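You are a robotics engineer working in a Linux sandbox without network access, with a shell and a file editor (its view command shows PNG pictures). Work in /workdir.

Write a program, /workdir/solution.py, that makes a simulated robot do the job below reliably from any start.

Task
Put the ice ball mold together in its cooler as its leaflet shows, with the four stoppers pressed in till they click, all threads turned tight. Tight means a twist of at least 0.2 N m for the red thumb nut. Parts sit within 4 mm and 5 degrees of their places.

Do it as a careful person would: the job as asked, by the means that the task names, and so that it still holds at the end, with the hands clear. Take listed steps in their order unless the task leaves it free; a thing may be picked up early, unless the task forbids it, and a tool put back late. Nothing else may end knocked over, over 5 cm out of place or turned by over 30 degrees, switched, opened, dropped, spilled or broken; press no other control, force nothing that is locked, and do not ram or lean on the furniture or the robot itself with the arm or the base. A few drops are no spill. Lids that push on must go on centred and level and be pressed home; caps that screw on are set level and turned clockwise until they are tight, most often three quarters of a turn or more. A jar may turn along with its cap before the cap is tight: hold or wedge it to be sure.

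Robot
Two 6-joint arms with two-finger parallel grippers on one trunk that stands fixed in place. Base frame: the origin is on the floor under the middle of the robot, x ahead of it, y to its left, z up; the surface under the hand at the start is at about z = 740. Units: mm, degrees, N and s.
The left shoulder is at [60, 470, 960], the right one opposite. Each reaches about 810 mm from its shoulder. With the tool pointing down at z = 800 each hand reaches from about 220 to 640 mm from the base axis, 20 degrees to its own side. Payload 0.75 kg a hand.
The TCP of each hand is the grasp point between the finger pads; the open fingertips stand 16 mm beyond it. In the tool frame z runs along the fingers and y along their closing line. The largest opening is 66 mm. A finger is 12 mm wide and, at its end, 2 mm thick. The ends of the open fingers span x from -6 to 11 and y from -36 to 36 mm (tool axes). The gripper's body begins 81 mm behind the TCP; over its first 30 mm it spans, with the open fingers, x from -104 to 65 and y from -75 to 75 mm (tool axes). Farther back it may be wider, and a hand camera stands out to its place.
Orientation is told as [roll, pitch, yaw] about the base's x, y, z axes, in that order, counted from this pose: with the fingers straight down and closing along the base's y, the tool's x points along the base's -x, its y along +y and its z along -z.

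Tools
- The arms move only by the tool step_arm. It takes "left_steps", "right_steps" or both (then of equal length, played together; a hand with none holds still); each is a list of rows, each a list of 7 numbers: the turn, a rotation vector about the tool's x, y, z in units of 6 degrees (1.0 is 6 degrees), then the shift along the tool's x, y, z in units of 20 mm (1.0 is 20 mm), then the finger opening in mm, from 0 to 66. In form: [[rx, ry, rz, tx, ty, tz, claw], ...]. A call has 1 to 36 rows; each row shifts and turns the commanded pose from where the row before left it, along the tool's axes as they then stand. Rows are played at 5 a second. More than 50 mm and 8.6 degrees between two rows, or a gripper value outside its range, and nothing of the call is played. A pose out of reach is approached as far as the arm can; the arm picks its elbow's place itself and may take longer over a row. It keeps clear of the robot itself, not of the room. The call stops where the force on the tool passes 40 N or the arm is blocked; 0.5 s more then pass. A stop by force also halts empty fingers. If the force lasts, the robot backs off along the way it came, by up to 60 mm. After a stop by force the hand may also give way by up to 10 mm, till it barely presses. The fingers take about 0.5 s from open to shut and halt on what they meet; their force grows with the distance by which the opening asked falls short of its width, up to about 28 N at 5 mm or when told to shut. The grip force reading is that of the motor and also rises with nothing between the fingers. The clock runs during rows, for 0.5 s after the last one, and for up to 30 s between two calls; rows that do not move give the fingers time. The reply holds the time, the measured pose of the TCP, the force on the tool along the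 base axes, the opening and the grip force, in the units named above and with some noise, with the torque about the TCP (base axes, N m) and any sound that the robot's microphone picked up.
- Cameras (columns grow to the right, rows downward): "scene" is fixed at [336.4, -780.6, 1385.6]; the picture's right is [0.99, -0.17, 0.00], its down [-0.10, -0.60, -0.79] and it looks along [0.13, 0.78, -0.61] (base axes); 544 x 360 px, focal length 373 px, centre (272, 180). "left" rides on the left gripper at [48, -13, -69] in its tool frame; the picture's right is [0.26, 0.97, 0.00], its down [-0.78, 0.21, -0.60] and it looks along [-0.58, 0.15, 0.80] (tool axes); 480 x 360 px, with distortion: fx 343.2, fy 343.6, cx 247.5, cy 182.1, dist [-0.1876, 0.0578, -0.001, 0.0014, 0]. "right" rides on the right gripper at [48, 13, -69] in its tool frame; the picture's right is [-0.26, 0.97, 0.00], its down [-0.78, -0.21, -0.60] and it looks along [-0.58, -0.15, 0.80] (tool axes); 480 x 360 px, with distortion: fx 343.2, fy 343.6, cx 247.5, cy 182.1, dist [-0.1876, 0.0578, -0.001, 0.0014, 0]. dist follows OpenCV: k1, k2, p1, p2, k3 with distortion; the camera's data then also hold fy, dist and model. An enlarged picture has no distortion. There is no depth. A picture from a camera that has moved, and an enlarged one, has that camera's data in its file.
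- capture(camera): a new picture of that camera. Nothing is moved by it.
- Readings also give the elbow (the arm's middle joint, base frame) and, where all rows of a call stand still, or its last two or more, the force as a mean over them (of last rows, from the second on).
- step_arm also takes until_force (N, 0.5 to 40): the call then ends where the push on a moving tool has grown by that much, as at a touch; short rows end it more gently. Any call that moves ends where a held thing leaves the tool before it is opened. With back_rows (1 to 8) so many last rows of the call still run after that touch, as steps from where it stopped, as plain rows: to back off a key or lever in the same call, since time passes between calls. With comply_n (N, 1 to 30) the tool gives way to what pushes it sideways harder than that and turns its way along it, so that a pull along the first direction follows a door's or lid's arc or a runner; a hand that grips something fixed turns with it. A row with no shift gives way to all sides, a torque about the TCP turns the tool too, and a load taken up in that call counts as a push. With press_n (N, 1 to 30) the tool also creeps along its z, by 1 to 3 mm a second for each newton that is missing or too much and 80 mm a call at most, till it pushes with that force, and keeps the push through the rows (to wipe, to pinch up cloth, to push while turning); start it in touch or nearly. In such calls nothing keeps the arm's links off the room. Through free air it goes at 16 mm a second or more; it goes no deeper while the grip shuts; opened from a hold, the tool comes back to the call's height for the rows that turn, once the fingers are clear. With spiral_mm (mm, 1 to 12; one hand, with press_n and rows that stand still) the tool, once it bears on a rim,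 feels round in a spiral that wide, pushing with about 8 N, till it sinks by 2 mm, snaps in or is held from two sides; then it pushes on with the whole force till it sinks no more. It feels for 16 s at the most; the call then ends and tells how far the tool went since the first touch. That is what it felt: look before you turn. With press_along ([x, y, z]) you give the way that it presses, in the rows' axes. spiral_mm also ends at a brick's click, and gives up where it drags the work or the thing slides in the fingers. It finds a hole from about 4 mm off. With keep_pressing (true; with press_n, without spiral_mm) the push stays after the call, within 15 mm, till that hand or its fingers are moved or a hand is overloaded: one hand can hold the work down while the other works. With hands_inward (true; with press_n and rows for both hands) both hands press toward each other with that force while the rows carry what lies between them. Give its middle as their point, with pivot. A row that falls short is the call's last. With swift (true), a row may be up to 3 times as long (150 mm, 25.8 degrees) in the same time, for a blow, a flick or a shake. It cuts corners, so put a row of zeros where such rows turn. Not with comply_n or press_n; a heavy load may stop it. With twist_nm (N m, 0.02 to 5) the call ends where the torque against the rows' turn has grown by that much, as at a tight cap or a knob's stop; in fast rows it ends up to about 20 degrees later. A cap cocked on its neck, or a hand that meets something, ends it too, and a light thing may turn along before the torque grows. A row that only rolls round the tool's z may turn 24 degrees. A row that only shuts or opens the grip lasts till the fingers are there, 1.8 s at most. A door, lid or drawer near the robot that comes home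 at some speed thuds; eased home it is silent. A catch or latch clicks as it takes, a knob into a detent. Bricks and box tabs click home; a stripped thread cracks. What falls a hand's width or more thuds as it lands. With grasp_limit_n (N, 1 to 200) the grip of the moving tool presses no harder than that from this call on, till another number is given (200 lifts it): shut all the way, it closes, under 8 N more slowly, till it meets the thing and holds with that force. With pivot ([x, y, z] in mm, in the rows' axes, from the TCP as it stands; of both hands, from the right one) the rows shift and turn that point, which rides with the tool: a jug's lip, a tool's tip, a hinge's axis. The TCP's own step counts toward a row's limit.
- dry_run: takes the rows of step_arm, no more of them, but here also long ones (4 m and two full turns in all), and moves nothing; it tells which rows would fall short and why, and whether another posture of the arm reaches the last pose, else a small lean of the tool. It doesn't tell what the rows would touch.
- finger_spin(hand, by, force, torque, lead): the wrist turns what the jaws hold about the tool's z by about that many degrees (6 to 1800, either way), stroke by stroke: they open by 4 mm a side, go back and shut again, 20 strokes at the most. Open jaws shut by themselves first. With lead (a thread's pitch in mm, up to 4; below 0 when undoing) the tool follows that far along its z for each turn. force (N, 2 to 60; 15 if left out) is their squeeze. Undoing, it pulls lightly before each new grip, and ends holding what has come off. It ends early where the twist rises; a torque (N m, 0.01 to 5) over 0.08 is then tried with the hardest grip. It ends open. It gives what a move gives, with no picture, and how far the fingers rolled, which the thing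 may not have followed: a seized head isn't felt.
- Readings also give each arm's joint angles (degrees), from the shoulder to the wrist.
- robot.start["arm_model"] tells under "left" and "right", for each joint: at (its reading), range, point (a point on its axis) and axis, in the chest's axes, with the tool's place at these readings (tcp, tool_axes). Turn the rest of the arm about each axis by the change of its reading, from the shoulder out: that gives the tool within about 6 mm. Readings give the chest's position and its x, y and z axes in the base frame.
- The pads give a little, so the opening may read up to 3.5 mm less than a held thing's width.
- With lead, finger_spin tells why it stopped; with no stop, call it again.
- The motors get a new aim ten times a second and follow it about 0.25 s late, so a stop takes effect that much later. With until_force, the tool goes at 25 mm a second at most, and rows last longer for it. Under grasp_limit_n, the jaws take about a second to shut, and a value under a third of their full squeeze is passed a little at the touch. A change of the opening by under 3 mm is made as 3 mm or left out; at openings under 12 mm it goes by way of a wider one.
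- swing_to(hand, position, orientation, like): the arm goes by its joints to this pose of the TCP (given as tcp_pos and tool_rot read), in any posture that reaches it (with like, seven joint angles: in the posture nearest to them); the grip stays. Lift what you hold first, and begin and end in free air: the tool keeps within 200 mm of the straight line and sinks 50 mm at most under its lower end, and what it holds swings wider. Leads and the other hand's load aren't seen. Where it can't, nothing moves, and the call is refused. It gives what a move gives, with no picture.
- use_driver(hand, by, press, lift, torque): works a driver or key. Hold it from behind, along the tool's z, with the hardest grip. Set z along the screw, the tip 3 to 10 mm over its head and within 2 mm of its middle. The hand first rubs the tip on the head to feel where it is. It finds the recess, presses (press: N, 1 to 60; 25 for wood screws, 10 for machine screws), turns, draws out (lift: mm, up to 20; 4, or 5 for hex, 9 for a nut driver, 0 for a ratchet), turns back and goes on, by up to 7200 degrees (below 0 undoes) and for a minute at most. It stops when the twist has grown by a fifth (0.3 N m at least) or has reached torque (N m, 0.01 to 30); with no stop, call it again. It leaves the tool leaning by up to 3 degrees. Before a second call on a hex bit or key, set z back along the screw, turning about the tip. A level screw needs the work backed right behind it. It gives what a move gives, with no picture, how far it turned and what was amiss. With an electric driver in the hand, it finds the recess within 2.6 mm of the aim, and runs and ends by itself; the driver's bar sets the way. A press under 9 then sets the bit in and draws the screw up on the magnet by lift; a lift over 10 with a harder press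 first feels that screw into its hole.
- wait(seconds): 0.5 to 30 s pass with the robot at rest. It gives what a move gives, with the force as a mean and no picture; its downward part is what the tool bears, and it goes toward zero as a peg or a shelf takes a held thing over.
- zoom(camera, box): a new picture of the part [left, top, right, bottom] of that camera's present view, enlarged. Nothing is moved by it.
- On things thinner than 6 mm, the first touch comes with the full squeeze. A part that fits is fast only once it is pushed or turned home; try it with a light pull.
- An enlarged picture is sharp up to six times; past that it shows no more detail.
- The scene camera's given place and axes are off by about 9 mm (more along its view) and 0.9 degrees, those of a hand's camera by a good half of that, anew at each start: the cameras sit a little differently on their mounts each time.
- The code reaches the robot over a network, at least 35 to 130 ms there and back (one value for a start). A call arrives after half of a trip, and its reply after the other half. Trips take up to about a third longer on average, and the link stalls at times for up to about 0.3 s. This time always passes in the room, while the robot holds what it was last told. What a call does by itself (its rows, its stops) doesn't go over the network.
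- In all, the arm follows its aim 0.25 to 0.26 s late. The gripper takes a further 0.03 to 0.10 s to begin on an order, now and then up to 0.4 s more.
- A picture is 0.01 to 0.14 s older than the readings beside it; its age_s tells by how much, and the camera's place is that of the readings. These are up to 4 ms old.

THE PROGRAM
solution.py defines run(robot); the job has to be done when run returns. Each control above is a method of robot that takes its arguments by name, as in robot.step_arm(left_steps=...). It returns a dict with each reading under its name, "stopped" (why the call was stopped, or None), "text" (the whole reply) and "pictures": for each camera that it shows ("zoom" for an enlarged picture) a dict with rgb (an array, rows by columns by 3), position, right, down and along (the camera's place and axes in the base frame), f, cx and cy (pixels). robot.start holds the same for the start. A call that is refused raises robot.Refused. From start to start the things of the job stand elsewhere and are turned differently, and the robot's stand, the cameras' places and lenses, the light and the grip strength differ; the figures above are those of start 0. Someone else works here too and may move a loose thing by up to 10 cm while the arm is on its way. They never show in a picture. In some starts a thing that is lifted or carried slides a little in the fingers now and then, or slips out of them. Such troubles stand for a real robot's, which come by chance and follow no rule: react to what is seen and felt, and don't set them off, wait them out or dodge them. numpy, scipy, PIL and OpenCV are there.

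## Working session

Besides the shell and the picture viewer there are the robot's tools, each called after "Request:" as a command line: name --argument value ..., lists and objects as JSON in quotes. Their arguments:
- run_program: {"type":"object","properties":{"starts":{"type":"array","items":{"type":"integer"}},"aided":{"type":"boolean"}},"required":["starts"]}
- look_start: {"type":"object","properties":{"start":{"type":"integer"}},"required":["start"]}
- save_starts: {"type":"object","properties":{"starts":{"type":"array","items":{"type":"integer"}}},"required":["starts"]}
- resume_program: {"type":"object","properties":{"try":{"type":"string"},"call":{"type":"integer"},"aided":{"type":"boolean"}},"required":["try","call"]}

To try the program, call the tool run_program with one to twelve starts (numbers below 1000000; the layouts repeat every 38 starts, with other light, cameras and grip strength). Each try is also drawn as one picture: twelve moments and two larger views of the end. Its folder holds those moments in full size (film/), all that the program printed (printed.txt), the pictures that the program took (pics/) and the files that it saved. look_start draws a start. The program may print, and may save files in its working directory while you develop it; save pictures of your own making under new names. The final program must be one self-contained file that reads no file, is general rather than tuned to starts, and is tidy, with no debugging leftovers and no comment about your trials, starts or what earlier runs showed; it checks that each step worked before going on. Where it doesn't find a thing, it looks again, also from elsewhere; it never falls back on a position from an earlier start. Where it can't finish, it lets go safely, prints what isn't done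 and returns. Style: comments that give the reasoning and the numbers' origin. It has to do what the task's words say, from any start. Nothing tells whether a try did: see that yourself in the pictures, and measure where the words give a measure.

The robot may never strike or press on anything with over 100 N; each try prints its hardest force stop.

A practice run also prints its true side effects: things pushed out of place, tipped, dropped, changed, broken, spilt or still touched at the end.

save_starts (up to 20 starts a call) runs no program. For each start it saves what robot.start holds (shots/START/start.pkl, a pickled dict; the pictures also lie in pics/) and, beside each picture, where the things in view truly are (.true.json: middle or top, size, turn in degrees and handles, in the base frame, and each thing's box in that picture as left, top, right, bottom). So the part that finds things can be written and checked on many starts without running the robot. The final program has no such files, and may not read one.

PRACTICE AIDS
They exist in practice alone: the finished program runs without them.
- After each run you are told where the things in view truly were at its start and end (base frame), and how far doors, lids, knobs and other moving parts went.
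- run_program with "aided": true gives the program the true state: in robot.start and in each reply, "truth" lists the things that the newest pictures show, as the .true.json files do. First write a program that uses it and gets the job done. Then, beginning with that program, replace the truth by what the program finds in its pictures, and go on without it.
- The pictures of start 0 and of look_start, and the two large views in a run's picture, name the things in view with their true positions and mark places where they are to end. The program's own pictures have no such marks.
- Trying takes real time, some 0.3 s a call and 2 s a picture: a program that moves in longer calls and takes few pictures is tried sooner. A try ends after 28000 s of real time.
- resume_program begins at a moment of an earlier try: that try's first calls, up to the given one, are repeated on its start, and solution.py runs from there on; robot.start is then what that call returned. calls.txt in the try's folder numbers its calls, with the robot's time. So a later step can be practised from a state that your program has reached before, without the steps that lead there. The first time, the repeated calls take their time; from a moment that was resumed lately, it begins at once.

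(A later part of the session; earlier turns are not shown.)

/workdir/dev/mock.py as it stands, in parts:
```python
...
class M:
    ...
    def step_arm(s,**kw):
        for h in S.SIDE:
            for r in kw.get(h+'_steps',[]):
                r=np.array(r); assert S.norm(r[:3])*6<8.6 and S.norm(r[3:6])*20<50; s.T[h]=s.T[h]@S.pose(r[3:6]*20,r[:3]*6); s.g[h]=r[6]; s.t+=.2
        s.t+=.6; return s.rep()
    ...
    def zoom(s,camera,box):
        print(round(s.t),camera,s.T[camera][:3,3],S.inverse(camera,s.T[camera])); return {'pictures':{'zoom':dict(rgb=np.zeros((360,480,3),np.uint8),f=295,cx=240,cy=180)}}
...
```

View /workdir/dev/v/a.png

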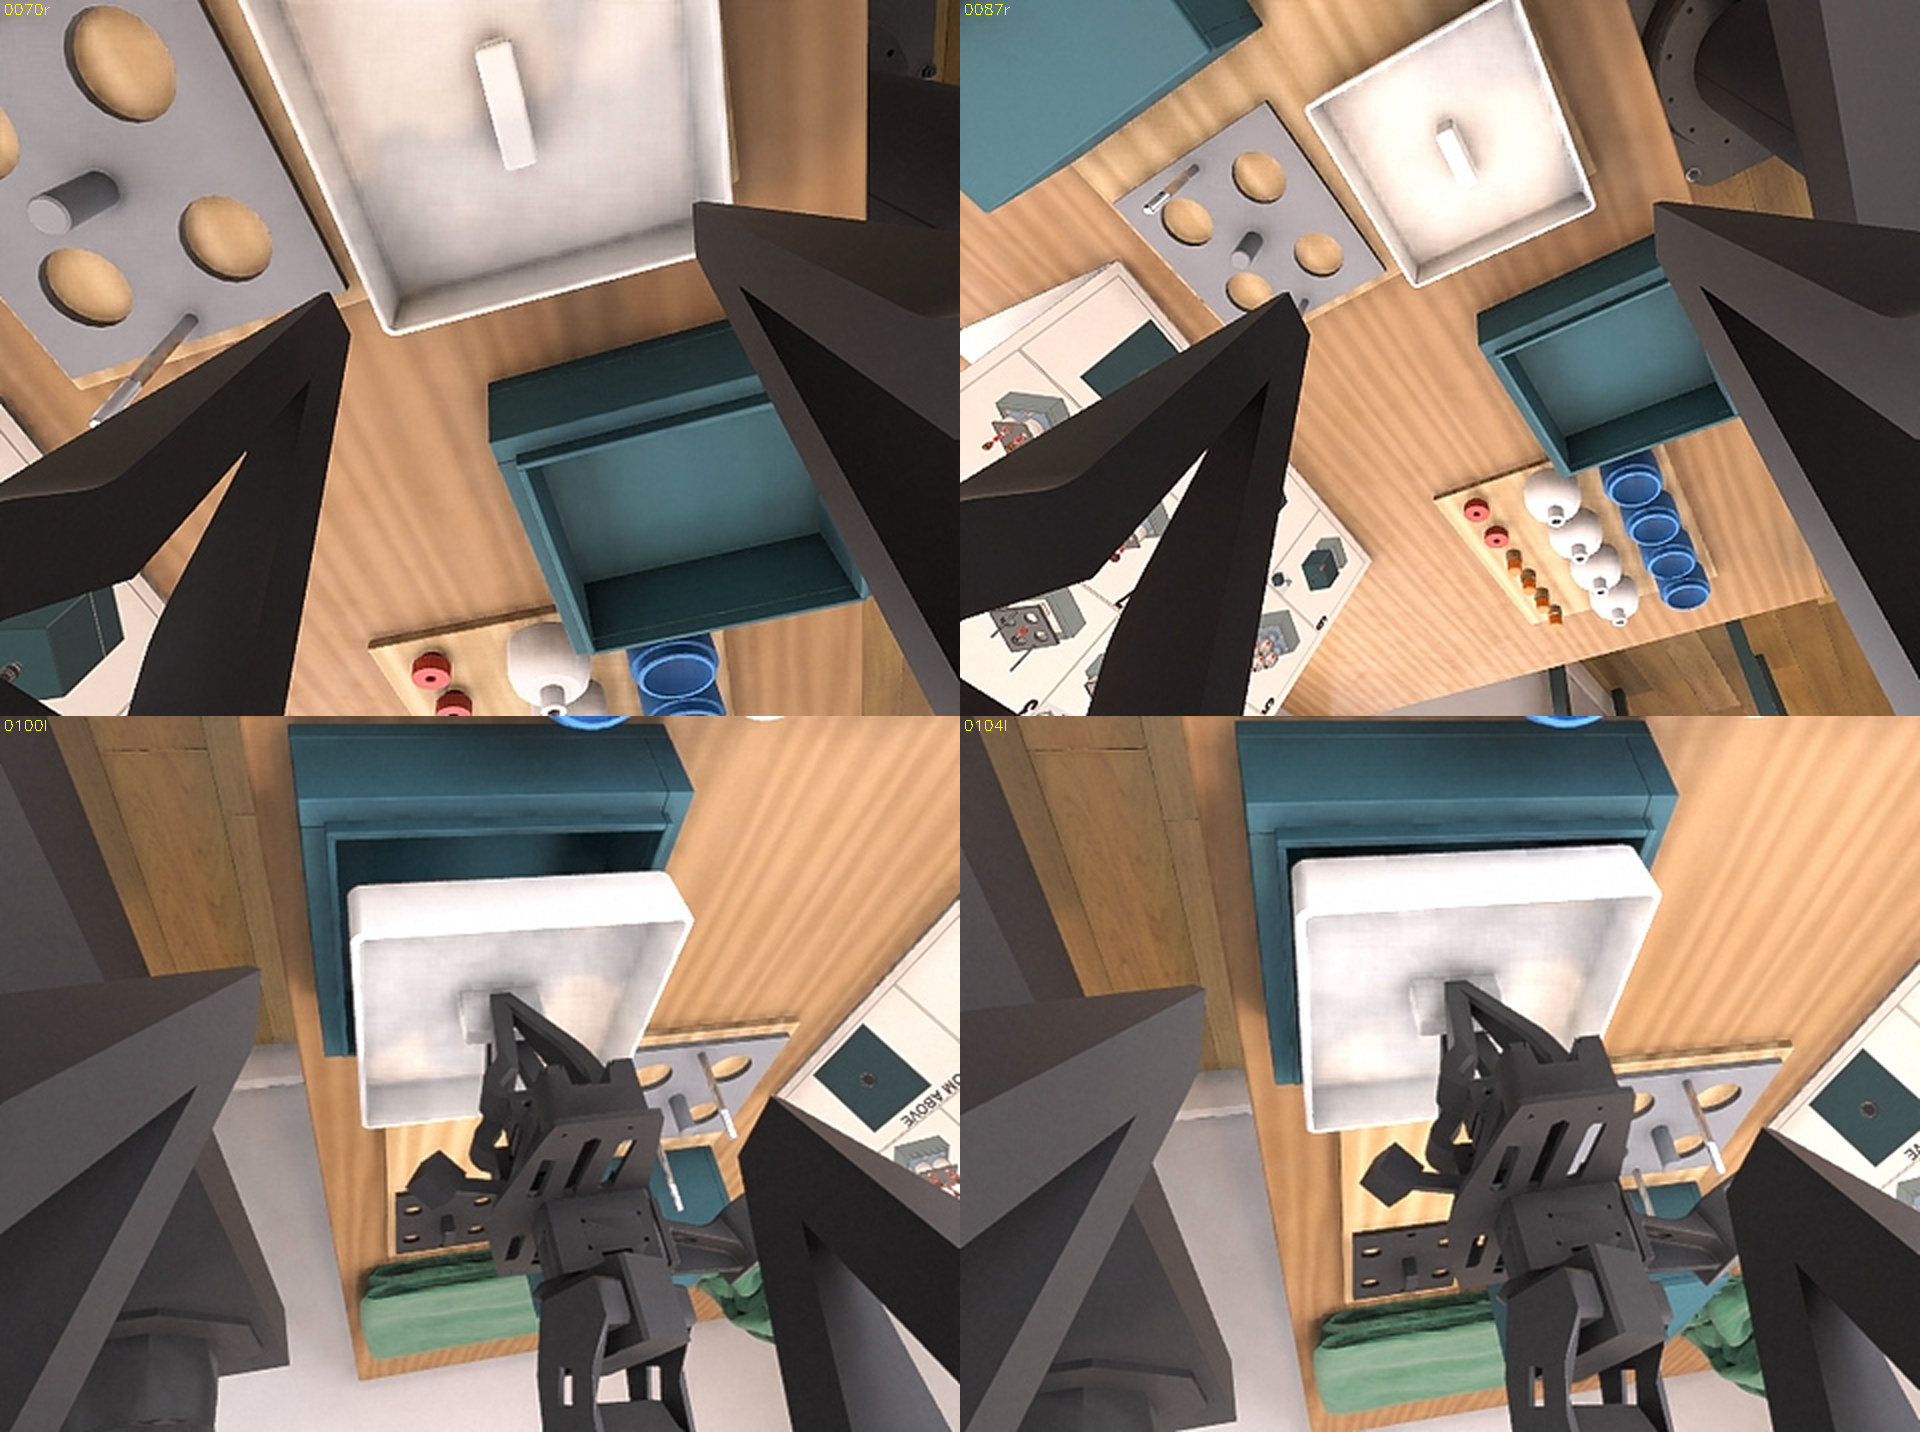

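```bash
cd /workdir; cat > solution.py <<'E'
import numpy as np, cv2
def run(robot):
    ims=[]
    for lim in (3,5,8,12,18,200):
        r=robot.step_arm(right_steps=[[0,0,0,0,0,0,0]]*6,grasp_limit_n=lim)
        print(lim,r['t'],r['right_finger_gap'],r['right_grasp_force'],r['stopped'])
        if lim in(3,8,200): ims.append(robot.zoom(camera='right',box=[80,40,400,280])['pictures']['zoom']['rgb'])
    print(r['text'])
    cv2.imwrite('/workdir/dev/v/a.png',np.hstack(ims)[...,::-1])
E
```

```text
(no output)
```

Request:
resume_program --try "018_start8" --call 159

```text
start 8: the program ran to its end; ended at 274 s after 9 calls; force stops 0; side effects: mo cup4 is still touched; picture: runs/019_start8/film.png
truly, at the start (base frame, mm): mold cooler middle [461.0, -64.0, 768.0], turned -92.0 degrees; water pan middle [377.0, -256.0, 763.0], turned -92.0 degrees; mold carrier middle [537.0, -275.0, 789.0], turned -90.0 degrees; blue mold cup middle [386.0, 292.0, 766.0], turned -93.0 degrees; white mold dome middle [466.0, 288.0, 770.0], turned -93.0 degrees; blue mold cup middle [383.0, 225.0, 766.0], turned -93.0 degrees; white mold dome middle [463.0, 221.0, 770.0], turned -93.0 degrees; blue mold cup middle [380.0, 158.0, 766.0], turned -93.0 degrees; white mold dome middle [460.0, 154.0, 770.0], turned -93.0 degrees; blue mold cup middle [377.0, 91.0, 766.0], turned -93.0 degrees; white mold dome middle [457.0, 87.0, 770.0], turned -93.0 degrees; clamp plate middle [353.0, -465.0, 761.0], turned -90.0 degrees; cooler hood middle [525.0, -465.0, 808.0], turned -90.0 degrees; orange stopper middle [546.0, 296.0, 761.0], turned -93.0 degrees; orange stopper middle [544.0, 254.0, 761.0], turned -93.0 degrees; orange stopper middle [542.0, 213.0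, 761.0], turned -93.0 degrees
truly, at the end (base frame, mm): mold cooler middle [343.0, -43.0, 768.0], turned -91.0 degrees; water pan middle [342.0, -43.0, 765.0], turned 179.0 degrees; mold carrier middle [343.0, -43.0, 821.0], turned -1.0 degrees; blue mold cup middle [386.0, 292.0, 766.0], turned -93.0 degrees; white mold dome middle [466.0, 288.0, 770.0], turned -93.0 degrees; blue mold cup middle [383.0, 225.0, 766.0], turned -93.0 degrees; white mold dome middle [463.0, 221.0, 770.0], turned -93.0 degrees; blue mold cup middle [380.0, 158.0, 766.0], turned -93.0 degrees; white mold dome middle [460.0, 154.0, 770.0], turned -93.0 degrees; blue mold cup middle [377.0, 93.0, 768.0], turned -94.0 degrees; white mold dome middle [457.0, 87.0, 770.0], turned -93.0 degrees; clamp plate middle [353.0, -465.0, 761.0], turned -90.0 degrees; cooler hood middle [525.0, -465.0, 808.0], turned -90.0 degrees; orange stopper middle [546.0, 296.0, 761.0], turned -93.0 degrees; orange stopper middle [544.0, 254.0, 761.0], turned -93.0 degrees; orange stopper middle [542.0, 213.0, 761.0], turned -93.0 degrees
3 264.2 46.4 0.4 None
5 266.1 47.2 4.4 None
8 267.8 46.0 5.9 None
12 270.2 43.3 10.5 None
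18 272.0 40.6 15.5 None
200 273.8 37.4 29.1 None
t: 273.8
left_tcp_pos: [276.4, 176.2, 1029.7]
left_tool_rot: [19.9, -23.5, -102.5]
left_ft_force: [-0.6, -1.0, -0.2]
left_mean force: [-0.25, -0.23, 0.45]
left_ft_torque: [0.04, -0.06, 0.0]
left_finger_gap: 65.9
left_grasp_force: 0.1
left_joint angles: [51.1, -16.6, 0.0, 118.6, 6.1, 48.1, -50.1]
left_elbow: [42.1, 492.1, 1264.0]
right_tcp_pos: [378.3, 90.4, 790.3]
right_tool_rot: [0.0, -20.1, 71.8]
right_ft_force: [3.5, 6.9, -3.2]
right_mean force: [3.93, 6.73, -2.54]
right_ft_torque: [-0.01, 0.11, -0.02]
right_finger_gap: 37.4
right_grasp_force: 29.1
right_joint angles: [59.1, 59.6, 0.0, 46.3, 5.4, 54.5, -15.1]
right_elbow: [208.9, -222.0, 1060.0]
right joints allow a turn about the tool's z of: [190.0, -160.0]
chest position: [0.1, -0.2, 960.2]
chest axes: [[1.0, 0.0, 0.0], [0.0, 1.0, 0.0], [0.0, 0.0, 1.0]]
```

View /workdir/dev/v/a.png

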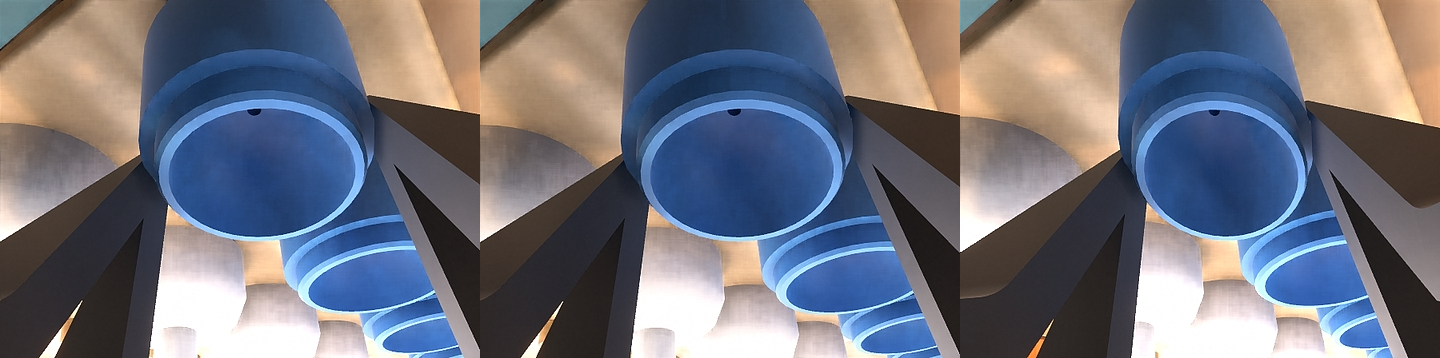

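```bash
cd /workdir; cat > solution.py <<'E'
import numpy as np, cv2
def run(robot):
    ims=[]
    def pic(): ims.append(robot.zoom(camera='right',box=[80,10,400,250])['pictures']['zoom']['rgb'])
    pic()
    for g in (57,53,50):
        r=robot.step_arm(right_steps=[[0,0,0,0,0,0,g]]*4)
        print(g,r['t'],r['right_finger_gap'],r['right_grasp_force'],r['stopped']); pic()
    r=robot.step_arm(right_steps=[[0,0,0,0.1,0,-0.3,g]]*8);print(g,r['t'],r['right_finger_gap'],r['right_grasp_force'],r['stopped']); pic()
    for g in (46,42,36,50):
        r=robot.step_arm(right_steps=[[0,0,0,0,0,0,g]]*4)
        print(g,r['t'],r['right_finger_gap'],r['right_grasp_force'],r['stopped']); pic()
    cv2.imwrite('/workdir/dev/v/a.png',np.vstack([np.hstack(ims[i:i+3]) for i in (0,3,6)])[...,::-1])
E
```

```text
(no output)
```

Request:
resume_program --try "018_start8" --call 159

```text
start 8: the program ran to its end; ended at 275 s after 17 calls; force stops 0; side effects: none; picture: runs/020_start8/film.png
truly, at the start (base frame, mm): mold cooler middle [461.0, -64.0, 768.0], turned -92.0 degrees; water pan middle [377.0, -256.0, 763.0], turned -92.0 degrees; mold carrier middle [537.0, -275.0, 789.0], turned -90.0 degrees; blue mold cup middle [386.0, 292.0, 766.0], turned -93.0 degrees; white mold dome middle [466.0, 288.0, 770.0], turned -93.0 degrees; blue mold cup middle [383.0, 225.0, 766.0], turned -93.0 degrees; white mold dome middle [463.0, 221.0, 770.0], turned -93.0 degrees; blue mold cup middle [380.0, 158.0, 766.0], turned -93.0 degrees; white mold dome middle [460.0, 154.0, 770.0], turned -93.0 degrees; blue mold cup middle [377.0, 91.0, 766.0], turned -93.0 degrees; white mold dome middle [457.0, 87.0, 770.0], turned -93.0 degrees; clamp plate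 middle [353.0, -465.0, 761.0], turned -90.0 degrees; cooler hood middle [525.0, -465.0, 808.0], turned -90.0 degrees; orange stopper middle [546.0, 296.0, 761.0], turned -93.0 degrees; orange stopper middle [544.0, 254.0, 761.0], turned -93.0 degrees; orange stopper middle [542.0, 213.0, 761.0], turned -93.0 degrees
truly, at the end (base frame, mm): mold cooler middle [343.0, -44.0, 768.0], turned -91.0 degrees; water pan middle [342.0, -43.0, 765.0], turned 179.0 degrees; mold carrier middle [343.0, -43.0, 821.0], turned -1.0 degrees; blue mold cup middle [386.0, 292.0, 766.0], turned -93.0 degrees; white mold dome middle [466.0, 288.0, 770.0], turned -93.0 degrees; blue mold cup middle [383.0, 225.0, 766.0], turned -93.0 degrees; white mold dome middle [463.0, 221.0, 770.0], turned -93.0 degrees; blue mold cup middle [380.0, 158.0, 766.0], turned -93.0 degrees; white mold dome middle [460.0, 154.0, 770.0], turned -93.0 degrees; blue mold cup middle [365.0, 71.0, 766.0], turned -93.0 degrees; white mold dome middle [457.0, 87.0, 770.0], turned -93.0 degrees; clamp plate middle [353.0, -465.0, 761.0], turned -90.0 degrees; cooler hood middle [525.0, -465.0, 808.0], turned -90.0 degrees; orange stopper middle [546.0, 296.0, 761.0], turned -93.0 degrees; orange stopper middle [544.0, 254.0, 761.0], turned -93.0 degrees; orange stopper middle [542.0, 213.0, 761.0], turned -93.0 degrees
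57 262.9 56.9 0.0 None
53 264.6 51.9 1.2 stopped in row 2 (right hand): the held thing left the tool; the commanded pose is now the measured one
50 266.2 49.5 3.2 stopped in row 3 (right hand): the held thing left the tool; the commanded pose is now the measured one
50 268.5 49.5 3.0 None
46 270.0 44.9 7.5 stopped in row 3 (right hand): the held thing left the tool; the commanded pose is now the measured one
42 272.0 43.7 9.4 None
36 273.6 39.8 18.1 None
50 275.3 49.5 0.1 None
```

View /workdir/dev/v/a.png

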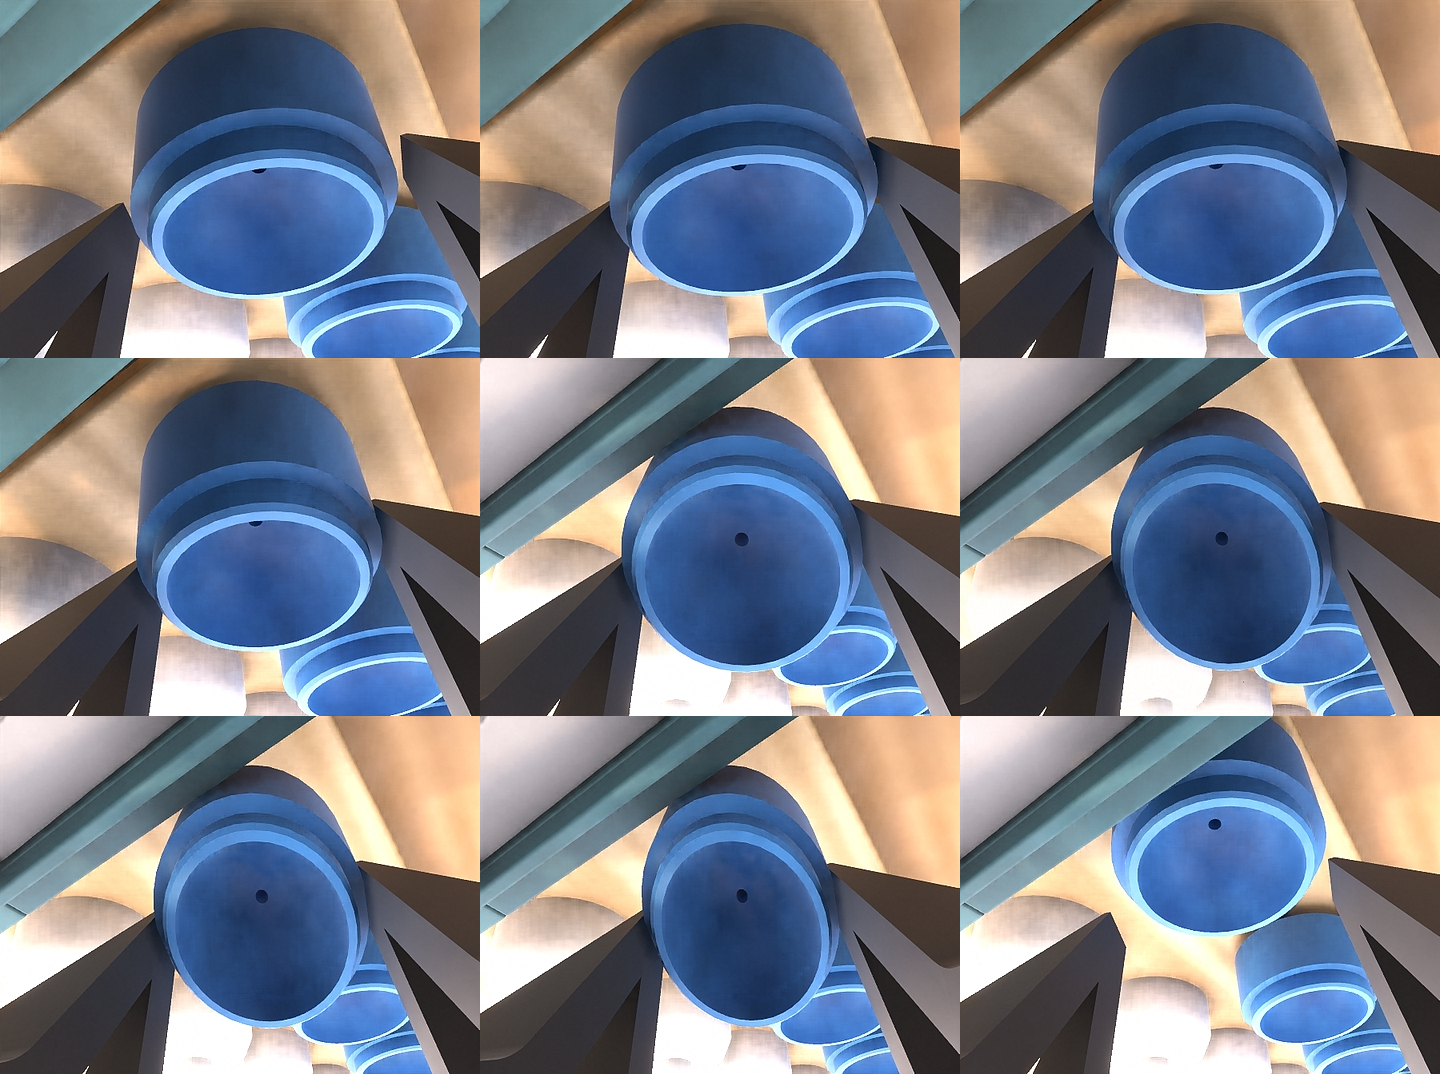

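```bash
cd /workdir/dev; cat src/40_view.py
```

```text
# ----------------------------------------------------------------------------
# Pictures. Colour tells roughly where a thing is; its edges tell exactly.
# ----------------------------------------------------------------------------


def ramp(value, none, full):
    return np.clip((value - none) / (full - none), 0, 1)


class View:
    """One picture without distortion. Points are given in the camera's axes."""

    def __init__(self, picture):
        self.f = picture["f"]
        self.centre = np.array([picture["cx"], picture["cy"]]) - 0.5
        self.image = cv2.GaussianBlur(np.asarray(picture["rgb"], np.float32), (0, 0), 0.7)
        self.size = np.array(self.image.shape[1::-1])
        self.clear = np.zeros(self.image.shape[:2], np.uint8)
        self.clear[4:-4, 4:-4] = 1
        self.clear[max(int(self.centre[1] + 0.44 * self.f), 0):] = 0   # the camera's own housing

    def project(self, points):
        return self.f * points[..., :2] / np.maximum(points[..., 2:], 1.0) + self.centre

    def cover(self, points, margin):
        """Blanks out what a convex body hides, and `margin` pixels round it."""
        points = points[points[:, 2] > 5]
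        if len(points) > 2:
            hull = cv2.convexHull(np.clip(self.project(points), -2e4, 2e4).astype(np.int32))
            cv2.fillConvexPoly(self.clear, hull, 0)
            cv2.polylines(self.clear, [hull], True, 0, 2 * int(margin) + 1)

    @staticmethod
    def sample(layer, pixels, how=cv2.INTER_LINEAR):
        grid = np.clip(pixels, -2e4, 2e4).astype(np.float32)
        if grid.ndim == 3:
            return cv2.remap(layer, grid, None, how, borderMode=cv2.BORDER_REPLICATE)
        return View.sample(layer, grid[None], how)[0] if len(grid) else layer[0, :0]

    @cached_property
    def colours(self):
        """For each colour, how much each pixel looks like it (0 to 1).

        The limits are log ratios to green, which shade and exposure leave alone. They lie
        midway between the kit's colours and the wood's, which is at about 0.27 and -0.32.
        """
        log = np.log(cv2.GaussianBlur(self.image, (0, 0), 0.7) + 8)
        light, red, blue = log[..., 1], log[..., 0] - log[..., 1], log[..., 2] - log[..., 1]
        warm = red - blue
        wood = (abs(red - 0.27) < 0.2) & (abs(blue + 0.34) < 0.2) & (warm > 0.3) & (light > 4.3)
        enough = wood.mean() > 0.05
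        bright = light - (np.median(light[wood]) if enough else 5.0)
        wood_warm = np.clip(np.median(warm[wood]), 0.48, 0.75) if enough else 0.7
        neutral = ramp(warm - wood_warm, -0.22, -0.34) * ramp(red, -0.2, -0.1)
        teal = ramp(red, -0.04, -0.14) * ramp(blue, -0.2, -0.1) * ramp(blue, 0.26, 0.18)
        return {"teal": teal,
                "blue": ramp(red, -0.1, -0.2) * ramp(blue, 0.14, 0.24),
                "red": ramp(red, 0.38, 0.52) * ramp(red + blue, 0.15, 0.35),
                "orange": (ramp(warm + 0.3 * ramp(self.image[..., 0], 235, 252), 0.85, 1.1)
                           * ramp(red + blue, 0.3, 0.1) * ramp(bright + red, -0.9, -0.5)),
                "white": neutral * ramp(bright, -0.3, 0.05),
                "grey": neutral * ramp(bright, -0.7, -0.4) * ramp(bright, 0.55, 0.25),
                "black": ramp(warm, 0.6, 0.4) * ramp(red, -0.2, -0.1) * ramp(bright, -0.05, -0.35),
                "wood": np.float32((abs(red - 0.22) < 0.24) & (abs(blue + 0.34) < 0.26) & (warm > 0.2))}

    @cached_property
    def grain(self):
        """Edge directions as doubled angles, so that light-to-dark and dark-to-light agree."""
        dx, dy = (cv2.Sobel(self.image, -1, *order) / 8 for order in ((1, 0), (0, 1)))
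        xx, yy, xy = (np.einsum("ijk,ijk->ij", a, b) for a, b in ((dx, dx), (dy, dy), (dx, dy)))
        weight = self.clear / (xx + yy + 100)
        return cv2.GaussianBlur(np.dstack([(xx - yy) * weight, 2 * xy * weight]), (0, 0), 2)

    def best_shift(self, pixels, normals, colour, reach):
        """The shift within reach that lays an outline on edges with the colour just inside."""
        keep = np.linspace(0, len(pixels) - 1, min(len(pixels), 80)).astype(int)
        pixels, normals = pixels[keep], normals[keep]
        steps = np.linspace(-reach, reach, 2 * min(int(reach / 2) + 1, 20) + 1)
        shifts = np.dstack(np.meshgrid(steps, steps)).reshape(-1, 2)
        moved = pixels + shifts[:, None]
        nx, ny = normals.T
        score = np.einsum("ijk,kj->i", self.sample(self.grain, moved), [nx * nx - ny * ny, 2 * nx * ny])
        inside, outside = (self.sample(self.colours[colour], moved + d * normals) for d in (-3, 3))
        score += 0.1 * ((inside - outside) * self.sample(self.clear, moved)).sum(axis=1)
        return shifts[np.argmax(score / len(pixels) - 0.02 * (norm(shifts, axis=1) / reach) ** 2)]

    def edges_across(self, pixels, normals, reach):
        """The four strongest edges within reach along each normal: offsets and weights."""
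        steps = np.arange(-reach - 1, reach + 1.01, 0.5)
        lines = pixels[:, None] + steps[:, None] * normals[:, None]
        along = normals[:, None, ::-1] * (1, -1)
        profile = sum(self.sample(self.image, lines + a * along, cv2.INTER_CUBIC)
                      for a in (-1.5, 0, 1.5)) / 3
        slope = norm(profile[:, 2:] - profile[:, :-2], axis=2)
        before, here, after = slope[:, :-2], slope[:, 1:-1], slope[:, 2:]
        peak = (here > before) & (here >= after)
        offset = steps[2:-2] + peak * (before - after) / np.minimum(before - 2 * here + after, -1e-6) / 4
        # A slope of 5 grey levels a pixel is about twice the cameras' grain.
        weight = peak * here ** 2 / (here ** 2 + 25) * here / (slope.max(1, keepdims=True) + 1e-6)
        best = np.argsort(-weight, axis=1)[:, :4]
        return np.take_along_axis(offset, best, 1), np.take_along_axis(weight, best, 1)


# The part of the table that the hands can get at, as spans of x and y.
WORKSPACE = ((230, 800), (-650, 650))


def likely_places(glance, kind, ground):
    """Poses, best first, where a picture shows a kind's colour in the shape of its footprint.

    The colour is laid onto the levels of the body's bottom and top: only the footprint has it
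    on both.
    """
    view, cell = glance.view, min(kind.radius / 4, 4.0)
    xs, ys = (np.arange(low, high, cell) for low, high in WORKSPACE)
    layer = view.clear * (view.colours[kind.colour] - 0.5)
    levels = [np.mean(kind.levels)] if kind in SMALL_PARTS else kind.levels
    carved = np.min([view.sample(layer, glance.grid(xs, ys, ground + z)) for z in levels], axis=0)
    yaws = np.arange(0, 180 if kind.body.longer else 90, 6) if kind.period else [0]
    scores = np.array([cv2.filter2D(carved, -1, footprint(kind, yaw, cell),
                                    borderType=cv2.BORDER_CONSTANT) for yaw in yaws])
    best, places = scores.max(axis=0), []
    while best.max() > (0.1 if kind in SMALL_PARTS else 0.3) and len(places) < 2 * KIT[kind] + 1:
        i, j = np.unravel_index(best.argmax(), best.shape)
        places.append(pose((xs[i], ys[j], ground), UP * yaws[scores[:, i, j].argmax()]))
        cv2.circle(best, (int(j), int(i)), int(1.6 * kind.radius / cell), 0, -1)
    return places


def likely_board(glances, kind, near):
    """A board's pose within 60 mm of a point, roughly square to the table.

    It is only a little lighter than the table, so its rim is summed over all pictures.
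    """
    cell, half = 2.0, int(kind.shape.reach / 2)
    xs, ys = (centre + cell * np.arange(-half - 30, half + 31) for centre in near[:2])
    total = count = 0.0
    for glance in glances:
        view, pixels = glance.view, glance.grid(xs, ys, TABLE + BOARD)
        bare = cv2.erode(view.sample(view.clear * view.colours["wood"], pixels), np.ones((5, 5)))
        light = np.log(view.sample(view.image, pixels)[..., 1] + 8)
        total, count = total + bare * np.tanh(np.array(np.gradient(light)) / 0.06), count + bare
    slopes, yaws, scores = np.float32(total / (count + 1)), np.arange(80, 100.1, 0.5), []
    x, y = np.mgrid[-half:half + 1, -half:half + 1] * cell
    for yaw in yaws:
        beyond = kind.body.radius_of(apply(rot_z(-yaw), np.dstack([x, y, 0 * x]))) - kind.radius
        rim = np.float32(np.gradient(ramp(beyond, 1, -1)))
        scores.append(sum(cv2.matchTemplate(a, b, cv2.TM_CCORR) for a, b in zip(slopes, rim)))
    k, i, j = np.unravel_index(np.argmax(scores), np.shape(scores))
    return pose((xs[i + half], ys[j + half], TABLE), UP * yaws[k])


@lru_cache(maxsize=None)
def footprint(kind, yaw, cell):
    """A filter that gives the mean over a footprint less the mean over a band round it."""
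    n = int((kind.shape.reach + 16) / cell) if kind.period else int(kind.radius / cell) + 3
    x, y = np.mgrid[-n:n + 1, -n:n + 1] * cell
    points = apply(rot_z(-yaw), np.dstack([x, y, 0 * x]))
    beyond = kind.body.radius_of(points) - kind.radius
    inside, band = beyond <= 0, beyond <= 3 * cell
    for sweep in kind.shape.sweeps:
        if sweep.bore:
            inside &= sweep.distance(points) < 0
    band &= ~inside
    inside &= beyond > -40
    return (inside / inside.sum() - band / band.sum()).astype(np.float32)


class Sighting:
    """A solid's pose before the camera, found by laying its edges on those of the picture.

    `spread` is the covariance of the guess, and `others` are the solids that may hide this
    one. Afterwards `share` is how much of the outline is in view and `extent` the same in
    pixels, `support` how much of that lies on edges, `fill` how much of it has the colour
    inside, and `information` the inverse covariance that the picture alone gives to `step`,
    the way from the guess to `pose`.
    """

    def __init__(self, view, shape, colour, guess, spread, others=(), within=np.inf,
                 first_reach=12):
        self.view, self.shape, self.colour, self.others = view, shape, colour, others
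        self.pose, self.step, self.information = guess, np.zeros(6), np.zeros((6, 6))
        self.extent = self.share = self.support = self.fill = self.surprise = 0.0
        self.searched = False
        if not self._choose_edges():
            return
        pixels, normals, J = self._lay_out()
        reach = 3 * np.sqrt(np.mean(np.sum(J @ spread * J, axis=1)))
        scale = view.f / norm(apply(guess, shape.middle))
        if reach > max(6, 3 * scale):
            self.searched = True
            middle = np.repeat([apply(guess, shape.point[self.index].mean(axis=0))], 2, axis=0)
            M = self._jacobian(middle, np.eye(2))
            gain = spread @ M.T @ np.linalg.inv(M @ spread @ M.T + np.eye(2))
            self.step = gain @ view.best_shift(pixels[self.outline], normals[self.outline],
                                               colour, min(reach, 90, within * scale))
            reach = 2 * np.sqrt(np.mean(np.sum(J @ (spread - gain @ M @ spread) * J, axis=1)))
        # The models are true to about 0.25 mm, and an edge is found to about 0.6 pixels.
        self.blur = max(0.6, 0.25 * scale)
        stiffness = np.linalg.inv(spread)
        reach = np.clip(reach, 5 * self.blur, max(first_reach, 15 * self.blur))
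        for reach in np.geomspace(reach, 3 * self.blur, 2 + int(reach / self.blur / 7)):
            self.pose = nudged(guess, self.step)
            if norm(difference(self.pose, self.chosen_at)) > 3 and not self._choose_edges():
                return
            self._improve(stiffness, reach)
        self.pose = nudged(guess, self.step)
        self.surprise = self.step @ stiffness @ self.step
        self._judge()

    def _choose_edges(self):
        """Spreads points over the edges that are in view; tells whether there are enough."""
        view, shape, T = self.view, self.shape, self.pose
        eye = inv(T)[:3, 3]
        index, outline = shape.facing(eye)
        points = apply(T, shape.point[index])
        sideways = norm(np.cross(shape.direction[index], unit(shape.point[index] - eye)), axis=1)
        run = np.cumsum(shape.length[index] * sideways * view.f / norm(points, axis=1))
        shown = view.sample(view.clear, view.project(points)) * (points[:, 2] > 20) > 0
        spacing = max(2.5, np.diff(run, prepend=0)[shown].sum() / 250, run[-1] / 800)
        keep = np.flatnonzero(np.diff(run // spacing, prepend=0))
        keep = keep[~shape.hides(shape.point[index[keep]] + 0.5 * shape.outward[index[keep]], eye)]
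        whole = outline[keep].sum()
        keep = keep[shown[keep]]
        for other, back in self.others:
            if len(keep):
                keep = keep[~other.hides(apply(back, points[keep] - 2 * unit(points[keep])), back[:3, 3])]
        self.index, self.outline, self.spacing, self.chosen_at = index[keep], outline[keep], spacing, T
        self.share = self.outline.sum() / whole if self.outline.sum() >= 10 else 0.0
        self.extent = self.share * whole * spacing
        return self.share > 0

    def _jacobian(self, points, normals):
        """How far each point's picture moves along its normal for a step of the pose."""
        slant = -np.sum(normals * points[:, :2], axis=1) / points[:, 2]
        shift = self.view.f / points[:, 2:] * np.column_stack([normals, slant])
        return np.hstack([shift, np.cross(points - self.pose[:3, 3], shift) * RAD])

    def _lay_out(self):
        points = apply(self.pose, self.shape.point[self.index])
        pixels = self.view.project(points)
        along, out = (self.view.project(points + 0.1 * way[self.index] @ self.pose[:3, :3].T) - pixels
                      for way in (self.shape.direction, self.shape.outward))
        normals = unit(along)[:, ::-1] * (1, -1)
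        normals[np.sum(normals * out, axis=1) < 0] *= -1
        return pixels, normals, self._jacobian(points, normals)

    def _improve(self, stiffness, reach):
        """Least squares in which each point's pull is shared out among the edges near it."""
        pixels, normals, J = self._lay_out()
        offsets, weights = self.view.edges_across(pixels, normals, reach)
        if reach > 4 * self.blur:
            inside = pixels[:, None] + (offsets[..., None] - 2.5) * normals[:, None]
            coloured = self.view.sample(self.view.colours[self.colour], inside)
            weights *= np.where(self.outline[:, None], 0.3 + 0.7 * coloured, 0.4)
        else:
            # Where the model's edges run close together, a picture's edge is the nearer one's.
            apart = pixels - pixels[:, None]
            across = np.einsum("ijk,ik->ij", apart, normals)
            beside = ((np.square(apart).sum(axis=2) - across ** 2 < (0.7 * self.spacing) ** 2)
                      & (abs(normals @ normals.T) > 0.9))
            for side in (1, -1):
                nearest = np.where(beside & (side * across > 0.8), side * across, 99).min(axis=1)
                weights *= ramp(nearest[:, None] / 2 - side * offsets, -0.3, 0.3)
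        offsets += (J @ self.step)[:, None]
        for width in np.geomspace(reach / 2, max(reach / 5, self.blur), 6):
            miss = offsets - (J @ self.step)[:, None]
            pull = weights * np.exp(-0.5 * (miss / width) ** 2)
            # Neighbouring points err together, so about four of them count as one.
            pull /= (pull.sum(axis=1, keepdims=True) + 0.1) * 4 * width * self.blur
            self.information = J.T @ (J * pull.sum(axis=1, keepdims=True))
            self.step = self.step + np.linalg.solve(
                self.information + stiffness, J.T @ (pull * miss).sum(axis=1) - stiffness @ self.step)

    def _judge(self):
        view = self.view
        pixels, normals, _ = self._lay_out()
        offsets, weights = view.edges_across(pixels, normals, 3 * self.blur)
        self.match = (weights * np.exp(-0.5 * (offsets / (1.5 * self.blur)) ** 2)).max(axis=1)
        # An outline that has the thing itself behind it may not show at all.
        eye = inv(self.pose)[:3, 3]
        beside = (self.shape.point + self.shape.outward)[self.index]
        backed = self.shape.hides(beside + 200 * unit(beside - eye), eye)
        counts = self.outline * np.where(backed, 0.1, 1)
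        self.support = np.average(self.match, weights=counts)
        inside = pixels - (2 + self.blur) * normals
        self.fill = np.average(view.sample(view.colours[self.colour], inside), weights=counts)

    def merit(self):
        """How much edge and colour this pose explains, to compare it with others of the same solid."""
        if not self.share:
            return -np.inf
        view = self.view
        corners = view.project(apply(self.pose, self.shape.point[::7]))
        low, high = corners.min(axis=0), corners.max(axis=0)
        pixels = low + (high - low) * (np.mgrid[:24, :24].reshape(2, -1).T + 0.5) / 24
        far = 2000 * np.column_stack([(pixels - view.centre) / view.f, np.ones(len(pixels))])
        back = inv(self.pose)
        pixels = pixels[self.shape.hides(apply(back, far), back[:3, 3])]
        area = np.sum((2 * view.sample(view.colours[self.colour], pixels) - 1)
                      * view.sample(view.clear, pixels)) * np.prod(high - low) / 24 ** 2
        return np.sum(self.match - 0.4) * self.spacing + 8 * np.sqrt(max(area, 0))
```

```bash
cd /workdir/dev; cat src/70_survey.py src/20_kin.py
```

```text
# ----------------------------------------------------------------------------
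# Finding things.
# ----------------------------------------------------------------------------

# Points of the table, with y counted toward the arm's own side, and the hand's roll for each.
# The rolls differ widely because that tells the joints' errors from the camera's.
FIRST_VIEWS = (((480, 330), 0), ((480, 100), -70), ((420, 200), -150), ((560, 300), -60),
               ((500, -60), 0), ((440, 130), 80), ((480, 300), 150), ((560, 120), 40))
SEARCH_VIEWS = ((560, 350), (400, 350), (560, 150), (380, 120), (600, 520), (380, 540), (640, 0),
                (300, -20), (680, 300), (290, 300))

# The stoppers' wooden sockets, fixed on the small board: behind its middle, and to the left.
SOCKETS_AT = ((80, 111), (80, 69), (80, 27), (80, -15))


class Survey:
    """Looks over the table with the hands' cameras."""

    def __init__(self, world, arms):
        self.world, self.arms = world, arms

    def first_look(self):
        """Learns the arms' errors and where the parts are."""
        world, shots = self.world, []
        for arm in sorted(self.arms, key=lambda one: -SIDE[one.hand] * one.pose[1, 3]):
            arm.park()
        for distance in (390, 440, 360):
            for arm in self.arms:
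                for (x, y), roll in FIRST_VIEWS:
                    s = SIDE[arm.hand]
                    if arm.view((x, s * y, TABLE), distance, roll=s * roll):
                        shots.append((arm.hand, arm.picture(), dict(world.joints)))
                arm.park()
            joints = dict(world.joints)
            # One early mismatch can spoil all that follows; another order then mends that.
            agreed = any(self._digest(shots[k:] + shots[:k]) > 0.85 for k in (1, 9, 4, 12))
            for hand, q in joints.items():
                world.note(hand, q)
            if agreed:
                return
            world.forget()
        raise Setback("the kit isn't to be made out")

    def _digest(self, shots):
        """Builds the world anew from pictures; returns how well they agree with it (0 to 1)."""
        world, glances, outcomes = self.world, [], {hand: [] for hand in SIDE}
        world.forget()
        for hand in SIDE:
            world.find_fingers(hand, [picture for which, picture, _ in shots if which == hand])
        for hand, picture, joints in shots:
            world.joints = dict(joints)
            glances.append(Glance(world, hand, picture))
        # Parts that have twins come second, once the arms are known well enough to tell them apart.
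        for kinds in (LARGE_PARTS, MOLD_HALVES):
            for glance in glances:
                glance.recall()
                outcomes[glance.hand] += [glance.track(thing) for thing in world.all(*kinds)
                                          if thing.pose is not None]
                glance.search(*kinds)
        for thing in world.all(PAN, CARRIER):
            self._tell_way_round(thing, glances)
        if sum(thing.lost for thing in world.all(*LARGE_PARTS, *MOLD_HALVES)) > 1:
            return 0.0
        self._furnish(glances)
        return min(found.count(True) / (found.count(True) + found.count(False) + 1)
                   for found in outcomes.values())

    def _tell_way_round(self, thing, glances):
        """Only a faint tab or thin rods tell a square part's x from its y, so all pictures vote."""
        if thing.lost:
            return
        poses, votes = (thing.pose, thing.pose @ rot_z(90)), np.zeros(2)
        for glance, k in product(glances, (0, 1)):
            glance.recall()
            thing.pose = poses[k]
            votes[k] += max(glance.sight(thing)[0].merit(), 0)
        thing.pose = poses[votes.argmax()]

    def _furnish(self, glances):
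        """Adds the boards under the parts and what stands about, and levels the frame by them."""
        world = self.world
        for glance in glances:
            glance.recall()
        for board, kinds in zip(world.all(*BOARDS), (MOLD_HALVES, LARGE_PARTS[1:])):
            parts = [thing for thing in world.all(*kinds) if not thing.lost]
            near = np.mean([thing.pose[:3, 3] for thing in parts], axis=0)
            near[0] += 40 * (board.kind is SMALL_BOARD)   # its third row lies behind these two
            world.put(board, likely_board(glances, board.kind, near), np.zeros(6))
        for socket, at in zip(world.all(SOCKET), SOCKETS_AT):
            world.put(socket, world.all(SMALL_BOARD)[0].pose @ rot_z(-90) @ pose((*at, BOARD)),
                      (2, 2, 0.7, 0.3, 0.3, 1))
        for thing in world.all(*PARTS):
            if not thing.lost:
                grounds = {world.ground(point) for point in apply(thing.pose, thing.shape.point[::97])}
                if len(grounds) == 1 and abs(thing.pose[2, 3] - min(grounds)) < 4:
                    T = pose((*thing.pose[:2, 3], min(grounds)), UP * heading(thing.pose[:, 0]))
                    world.assume(thing, T, (99, 99, 0.4, 0.3, 0.3, 99))
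        outlines = np.vstack([apply(thing.pose, thing.shape.point) for thing in world.known()
                              if not thing.lost])
        world.rear, world.right_end = outlines[:, 0].max() + 15, outlines[:, 1].min() - 15

    def scan(self, arm, *kinds):
        """Looks for lost things from where the arm is. Small ones take an enlarged picture."""
        glance = arm.look()
        for kind in kinds:
            for thing, place in glance.unexplained(kind):
                point = apply(place, UP * np.mean(kind.levels))
                closer = arm.look(point, 80) if glance.size_of(kind, point) < 16 else glance
                closer.identify(thing, place)

    def find(self, kinds, enough, near=None):
        """Looks from one place after another until enough() holds; tells whether it does."""
        views = [(arm, np.array([x, SIDE[arm.hand] * y, TABLE]), roll)
                 for roll in (0, 90) for arm in self.arms for x, y in SEARCH_VIEWS]
        if near is not None:
            arm = min(self.arms, key=lambda one: norm(SHOULDER[one.hand] - near))
            views = ([(arm, near, roll) for roll in (None, 70, -70)]
                     + sorted(views, key=lambda view: norm(view[1] - near) + 2 * view[2]))
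        for arm, point, roll in views:
            if enough():
                return True
            arm.other.give_way(point)
            if arm.view(point, 300 + max(kind.radius for kind in kinds), roll=roll):
                self.scan(arm, *kinds)
        return enough()


# ----------------------------------------------------------------------------
# The arm. Lengths and ranges are those of robot.start["arm_model"]; the left
# arm's waist and roll joints count the other way round.
# ----------------------------------------------------------------------------

SIDE = {"left": 1, "right": -1}
SHOULDER = {hand: np.array([60.0, 470.0 * s, 960.0]) for hand, s in SIDE.items()}
UPPER_ARM, ELBOW_CRANK, FOREARM, WRIST_TO_TCP = 305.85, 11.23, 300.0, 199.8
JOINT_LOW = np.array([-175.0, -104.0, 2.0, -175.0, -105.0, -175.0])
JOINT_HIGH = np.array([175.0, 70.0, 178.0, 175.0, 126.0, 175.0])
JOINT_AXIS = (2, 1, 1, 0, 1, 0)
FINGERS_DOWN = rot_y(180)
LINKS = (np.eye(4), rot_y(ELBOW_CRANK - 90), pose((UPPER_ARM, 0, 0), (0, -ELBOW_CRANK, 0)),
         pose((FOREARM, 0, 0)), np.eye(4), np.eye(4))
FLANGE = pose((WRIST_TO_TCP, 0, 0), (0, 90, 0))


def forward(hand, q):
    """The tool's pose and its Jacobian (mm and degrees for each degree of a joint)."""
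    T = pose(SHOULDER[hand])
    axes, points = np.zeros((6, 3)), np.zeros((6, 3))
    for j, (link, axis) in enumerate(zip(LINKS, JOINT_AXIS)):
        T = T @ link @ pose(rotvec=np.eye(3)[axis] * q[j])
        axes[j], points[j] = T[:3, axis], T[:3, 3]
    T = T @ FLANGE
    return T, np.vstack([np.cross(axes, T[:3, 3] - points).T * RAD, axes.T])


def weight_torques(q, T, J):
    """N m about each joint, with the arm's mass lumped at the elbow, the wrist and the TCP."""
    elbow = UPPER_ARM * np.sin((q[1] + ELBOW_CRANK) * RAD) * np.eye(6)[1]
    wrist = -(carried(-WRIST_TO_TCP * T[:3, 2]) @ J)[2] / RAD
    return 9.81e-3 * (0.8 * elbow + 0.82 * wrist - 0.36 * J[2] / RAD)


def wrist_of(hand, T):
    """From the shoulder to the point where the three wrist axes meet."""
    return T[:3, 3] - WRIST_TO_TCP * T[:3, 2] - SHOULDER[hand]


def inverse(hand, T):
    """Joint angles with the elbow up and the wrist bent down; a stretched arm if too far."""
    w = wrist_of(hand, T)
    d = min(norm(w), UPPER_ARM + FOREARM - 1e-6)
    bend = np.arccos((d * d - UPPER_ARM ** 2 - FOREARM ** 2) / (2 * UPPER_ARM * FOREARM))
    rise = np.arctan2(w[2], norm(w[:2])) + np.arcsin(FOREARM * np.sin(bend) / d)
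    q = [heading(w), 90 - rise / RAD - ELBOW_CRANK, bend / RAD + ELBOW_CRANK]
    W = inv(rot_z(q[0]) @ rot_y(q[1] + q[2] - 90)) @ T @ inv(FLANGE)
    return np.array(q + [np.arctan2(W[1, 0], -W[2, 0]) / RAD,
                         np.arccos(np.clip(W[0, 0], -1, 1)) / RAD,
                         np.arctan2(W[0, 1], W[0, 2]) / RAD])


def tool_pose(position, azimuth, lean=0.0, roll=0.0):
    """Fingers down, their tips leaning toward the azimuth, then rolled about their own axis."""
    return pose(position) @ rot_z(azimuth) @ rot_y(-lean) @ FINGERS_DOWN @ rot_z(roll)


def bearing(hand, position):
    return heading(np.asarray(position)[:2] - SHOULDER[hand][:2])
```

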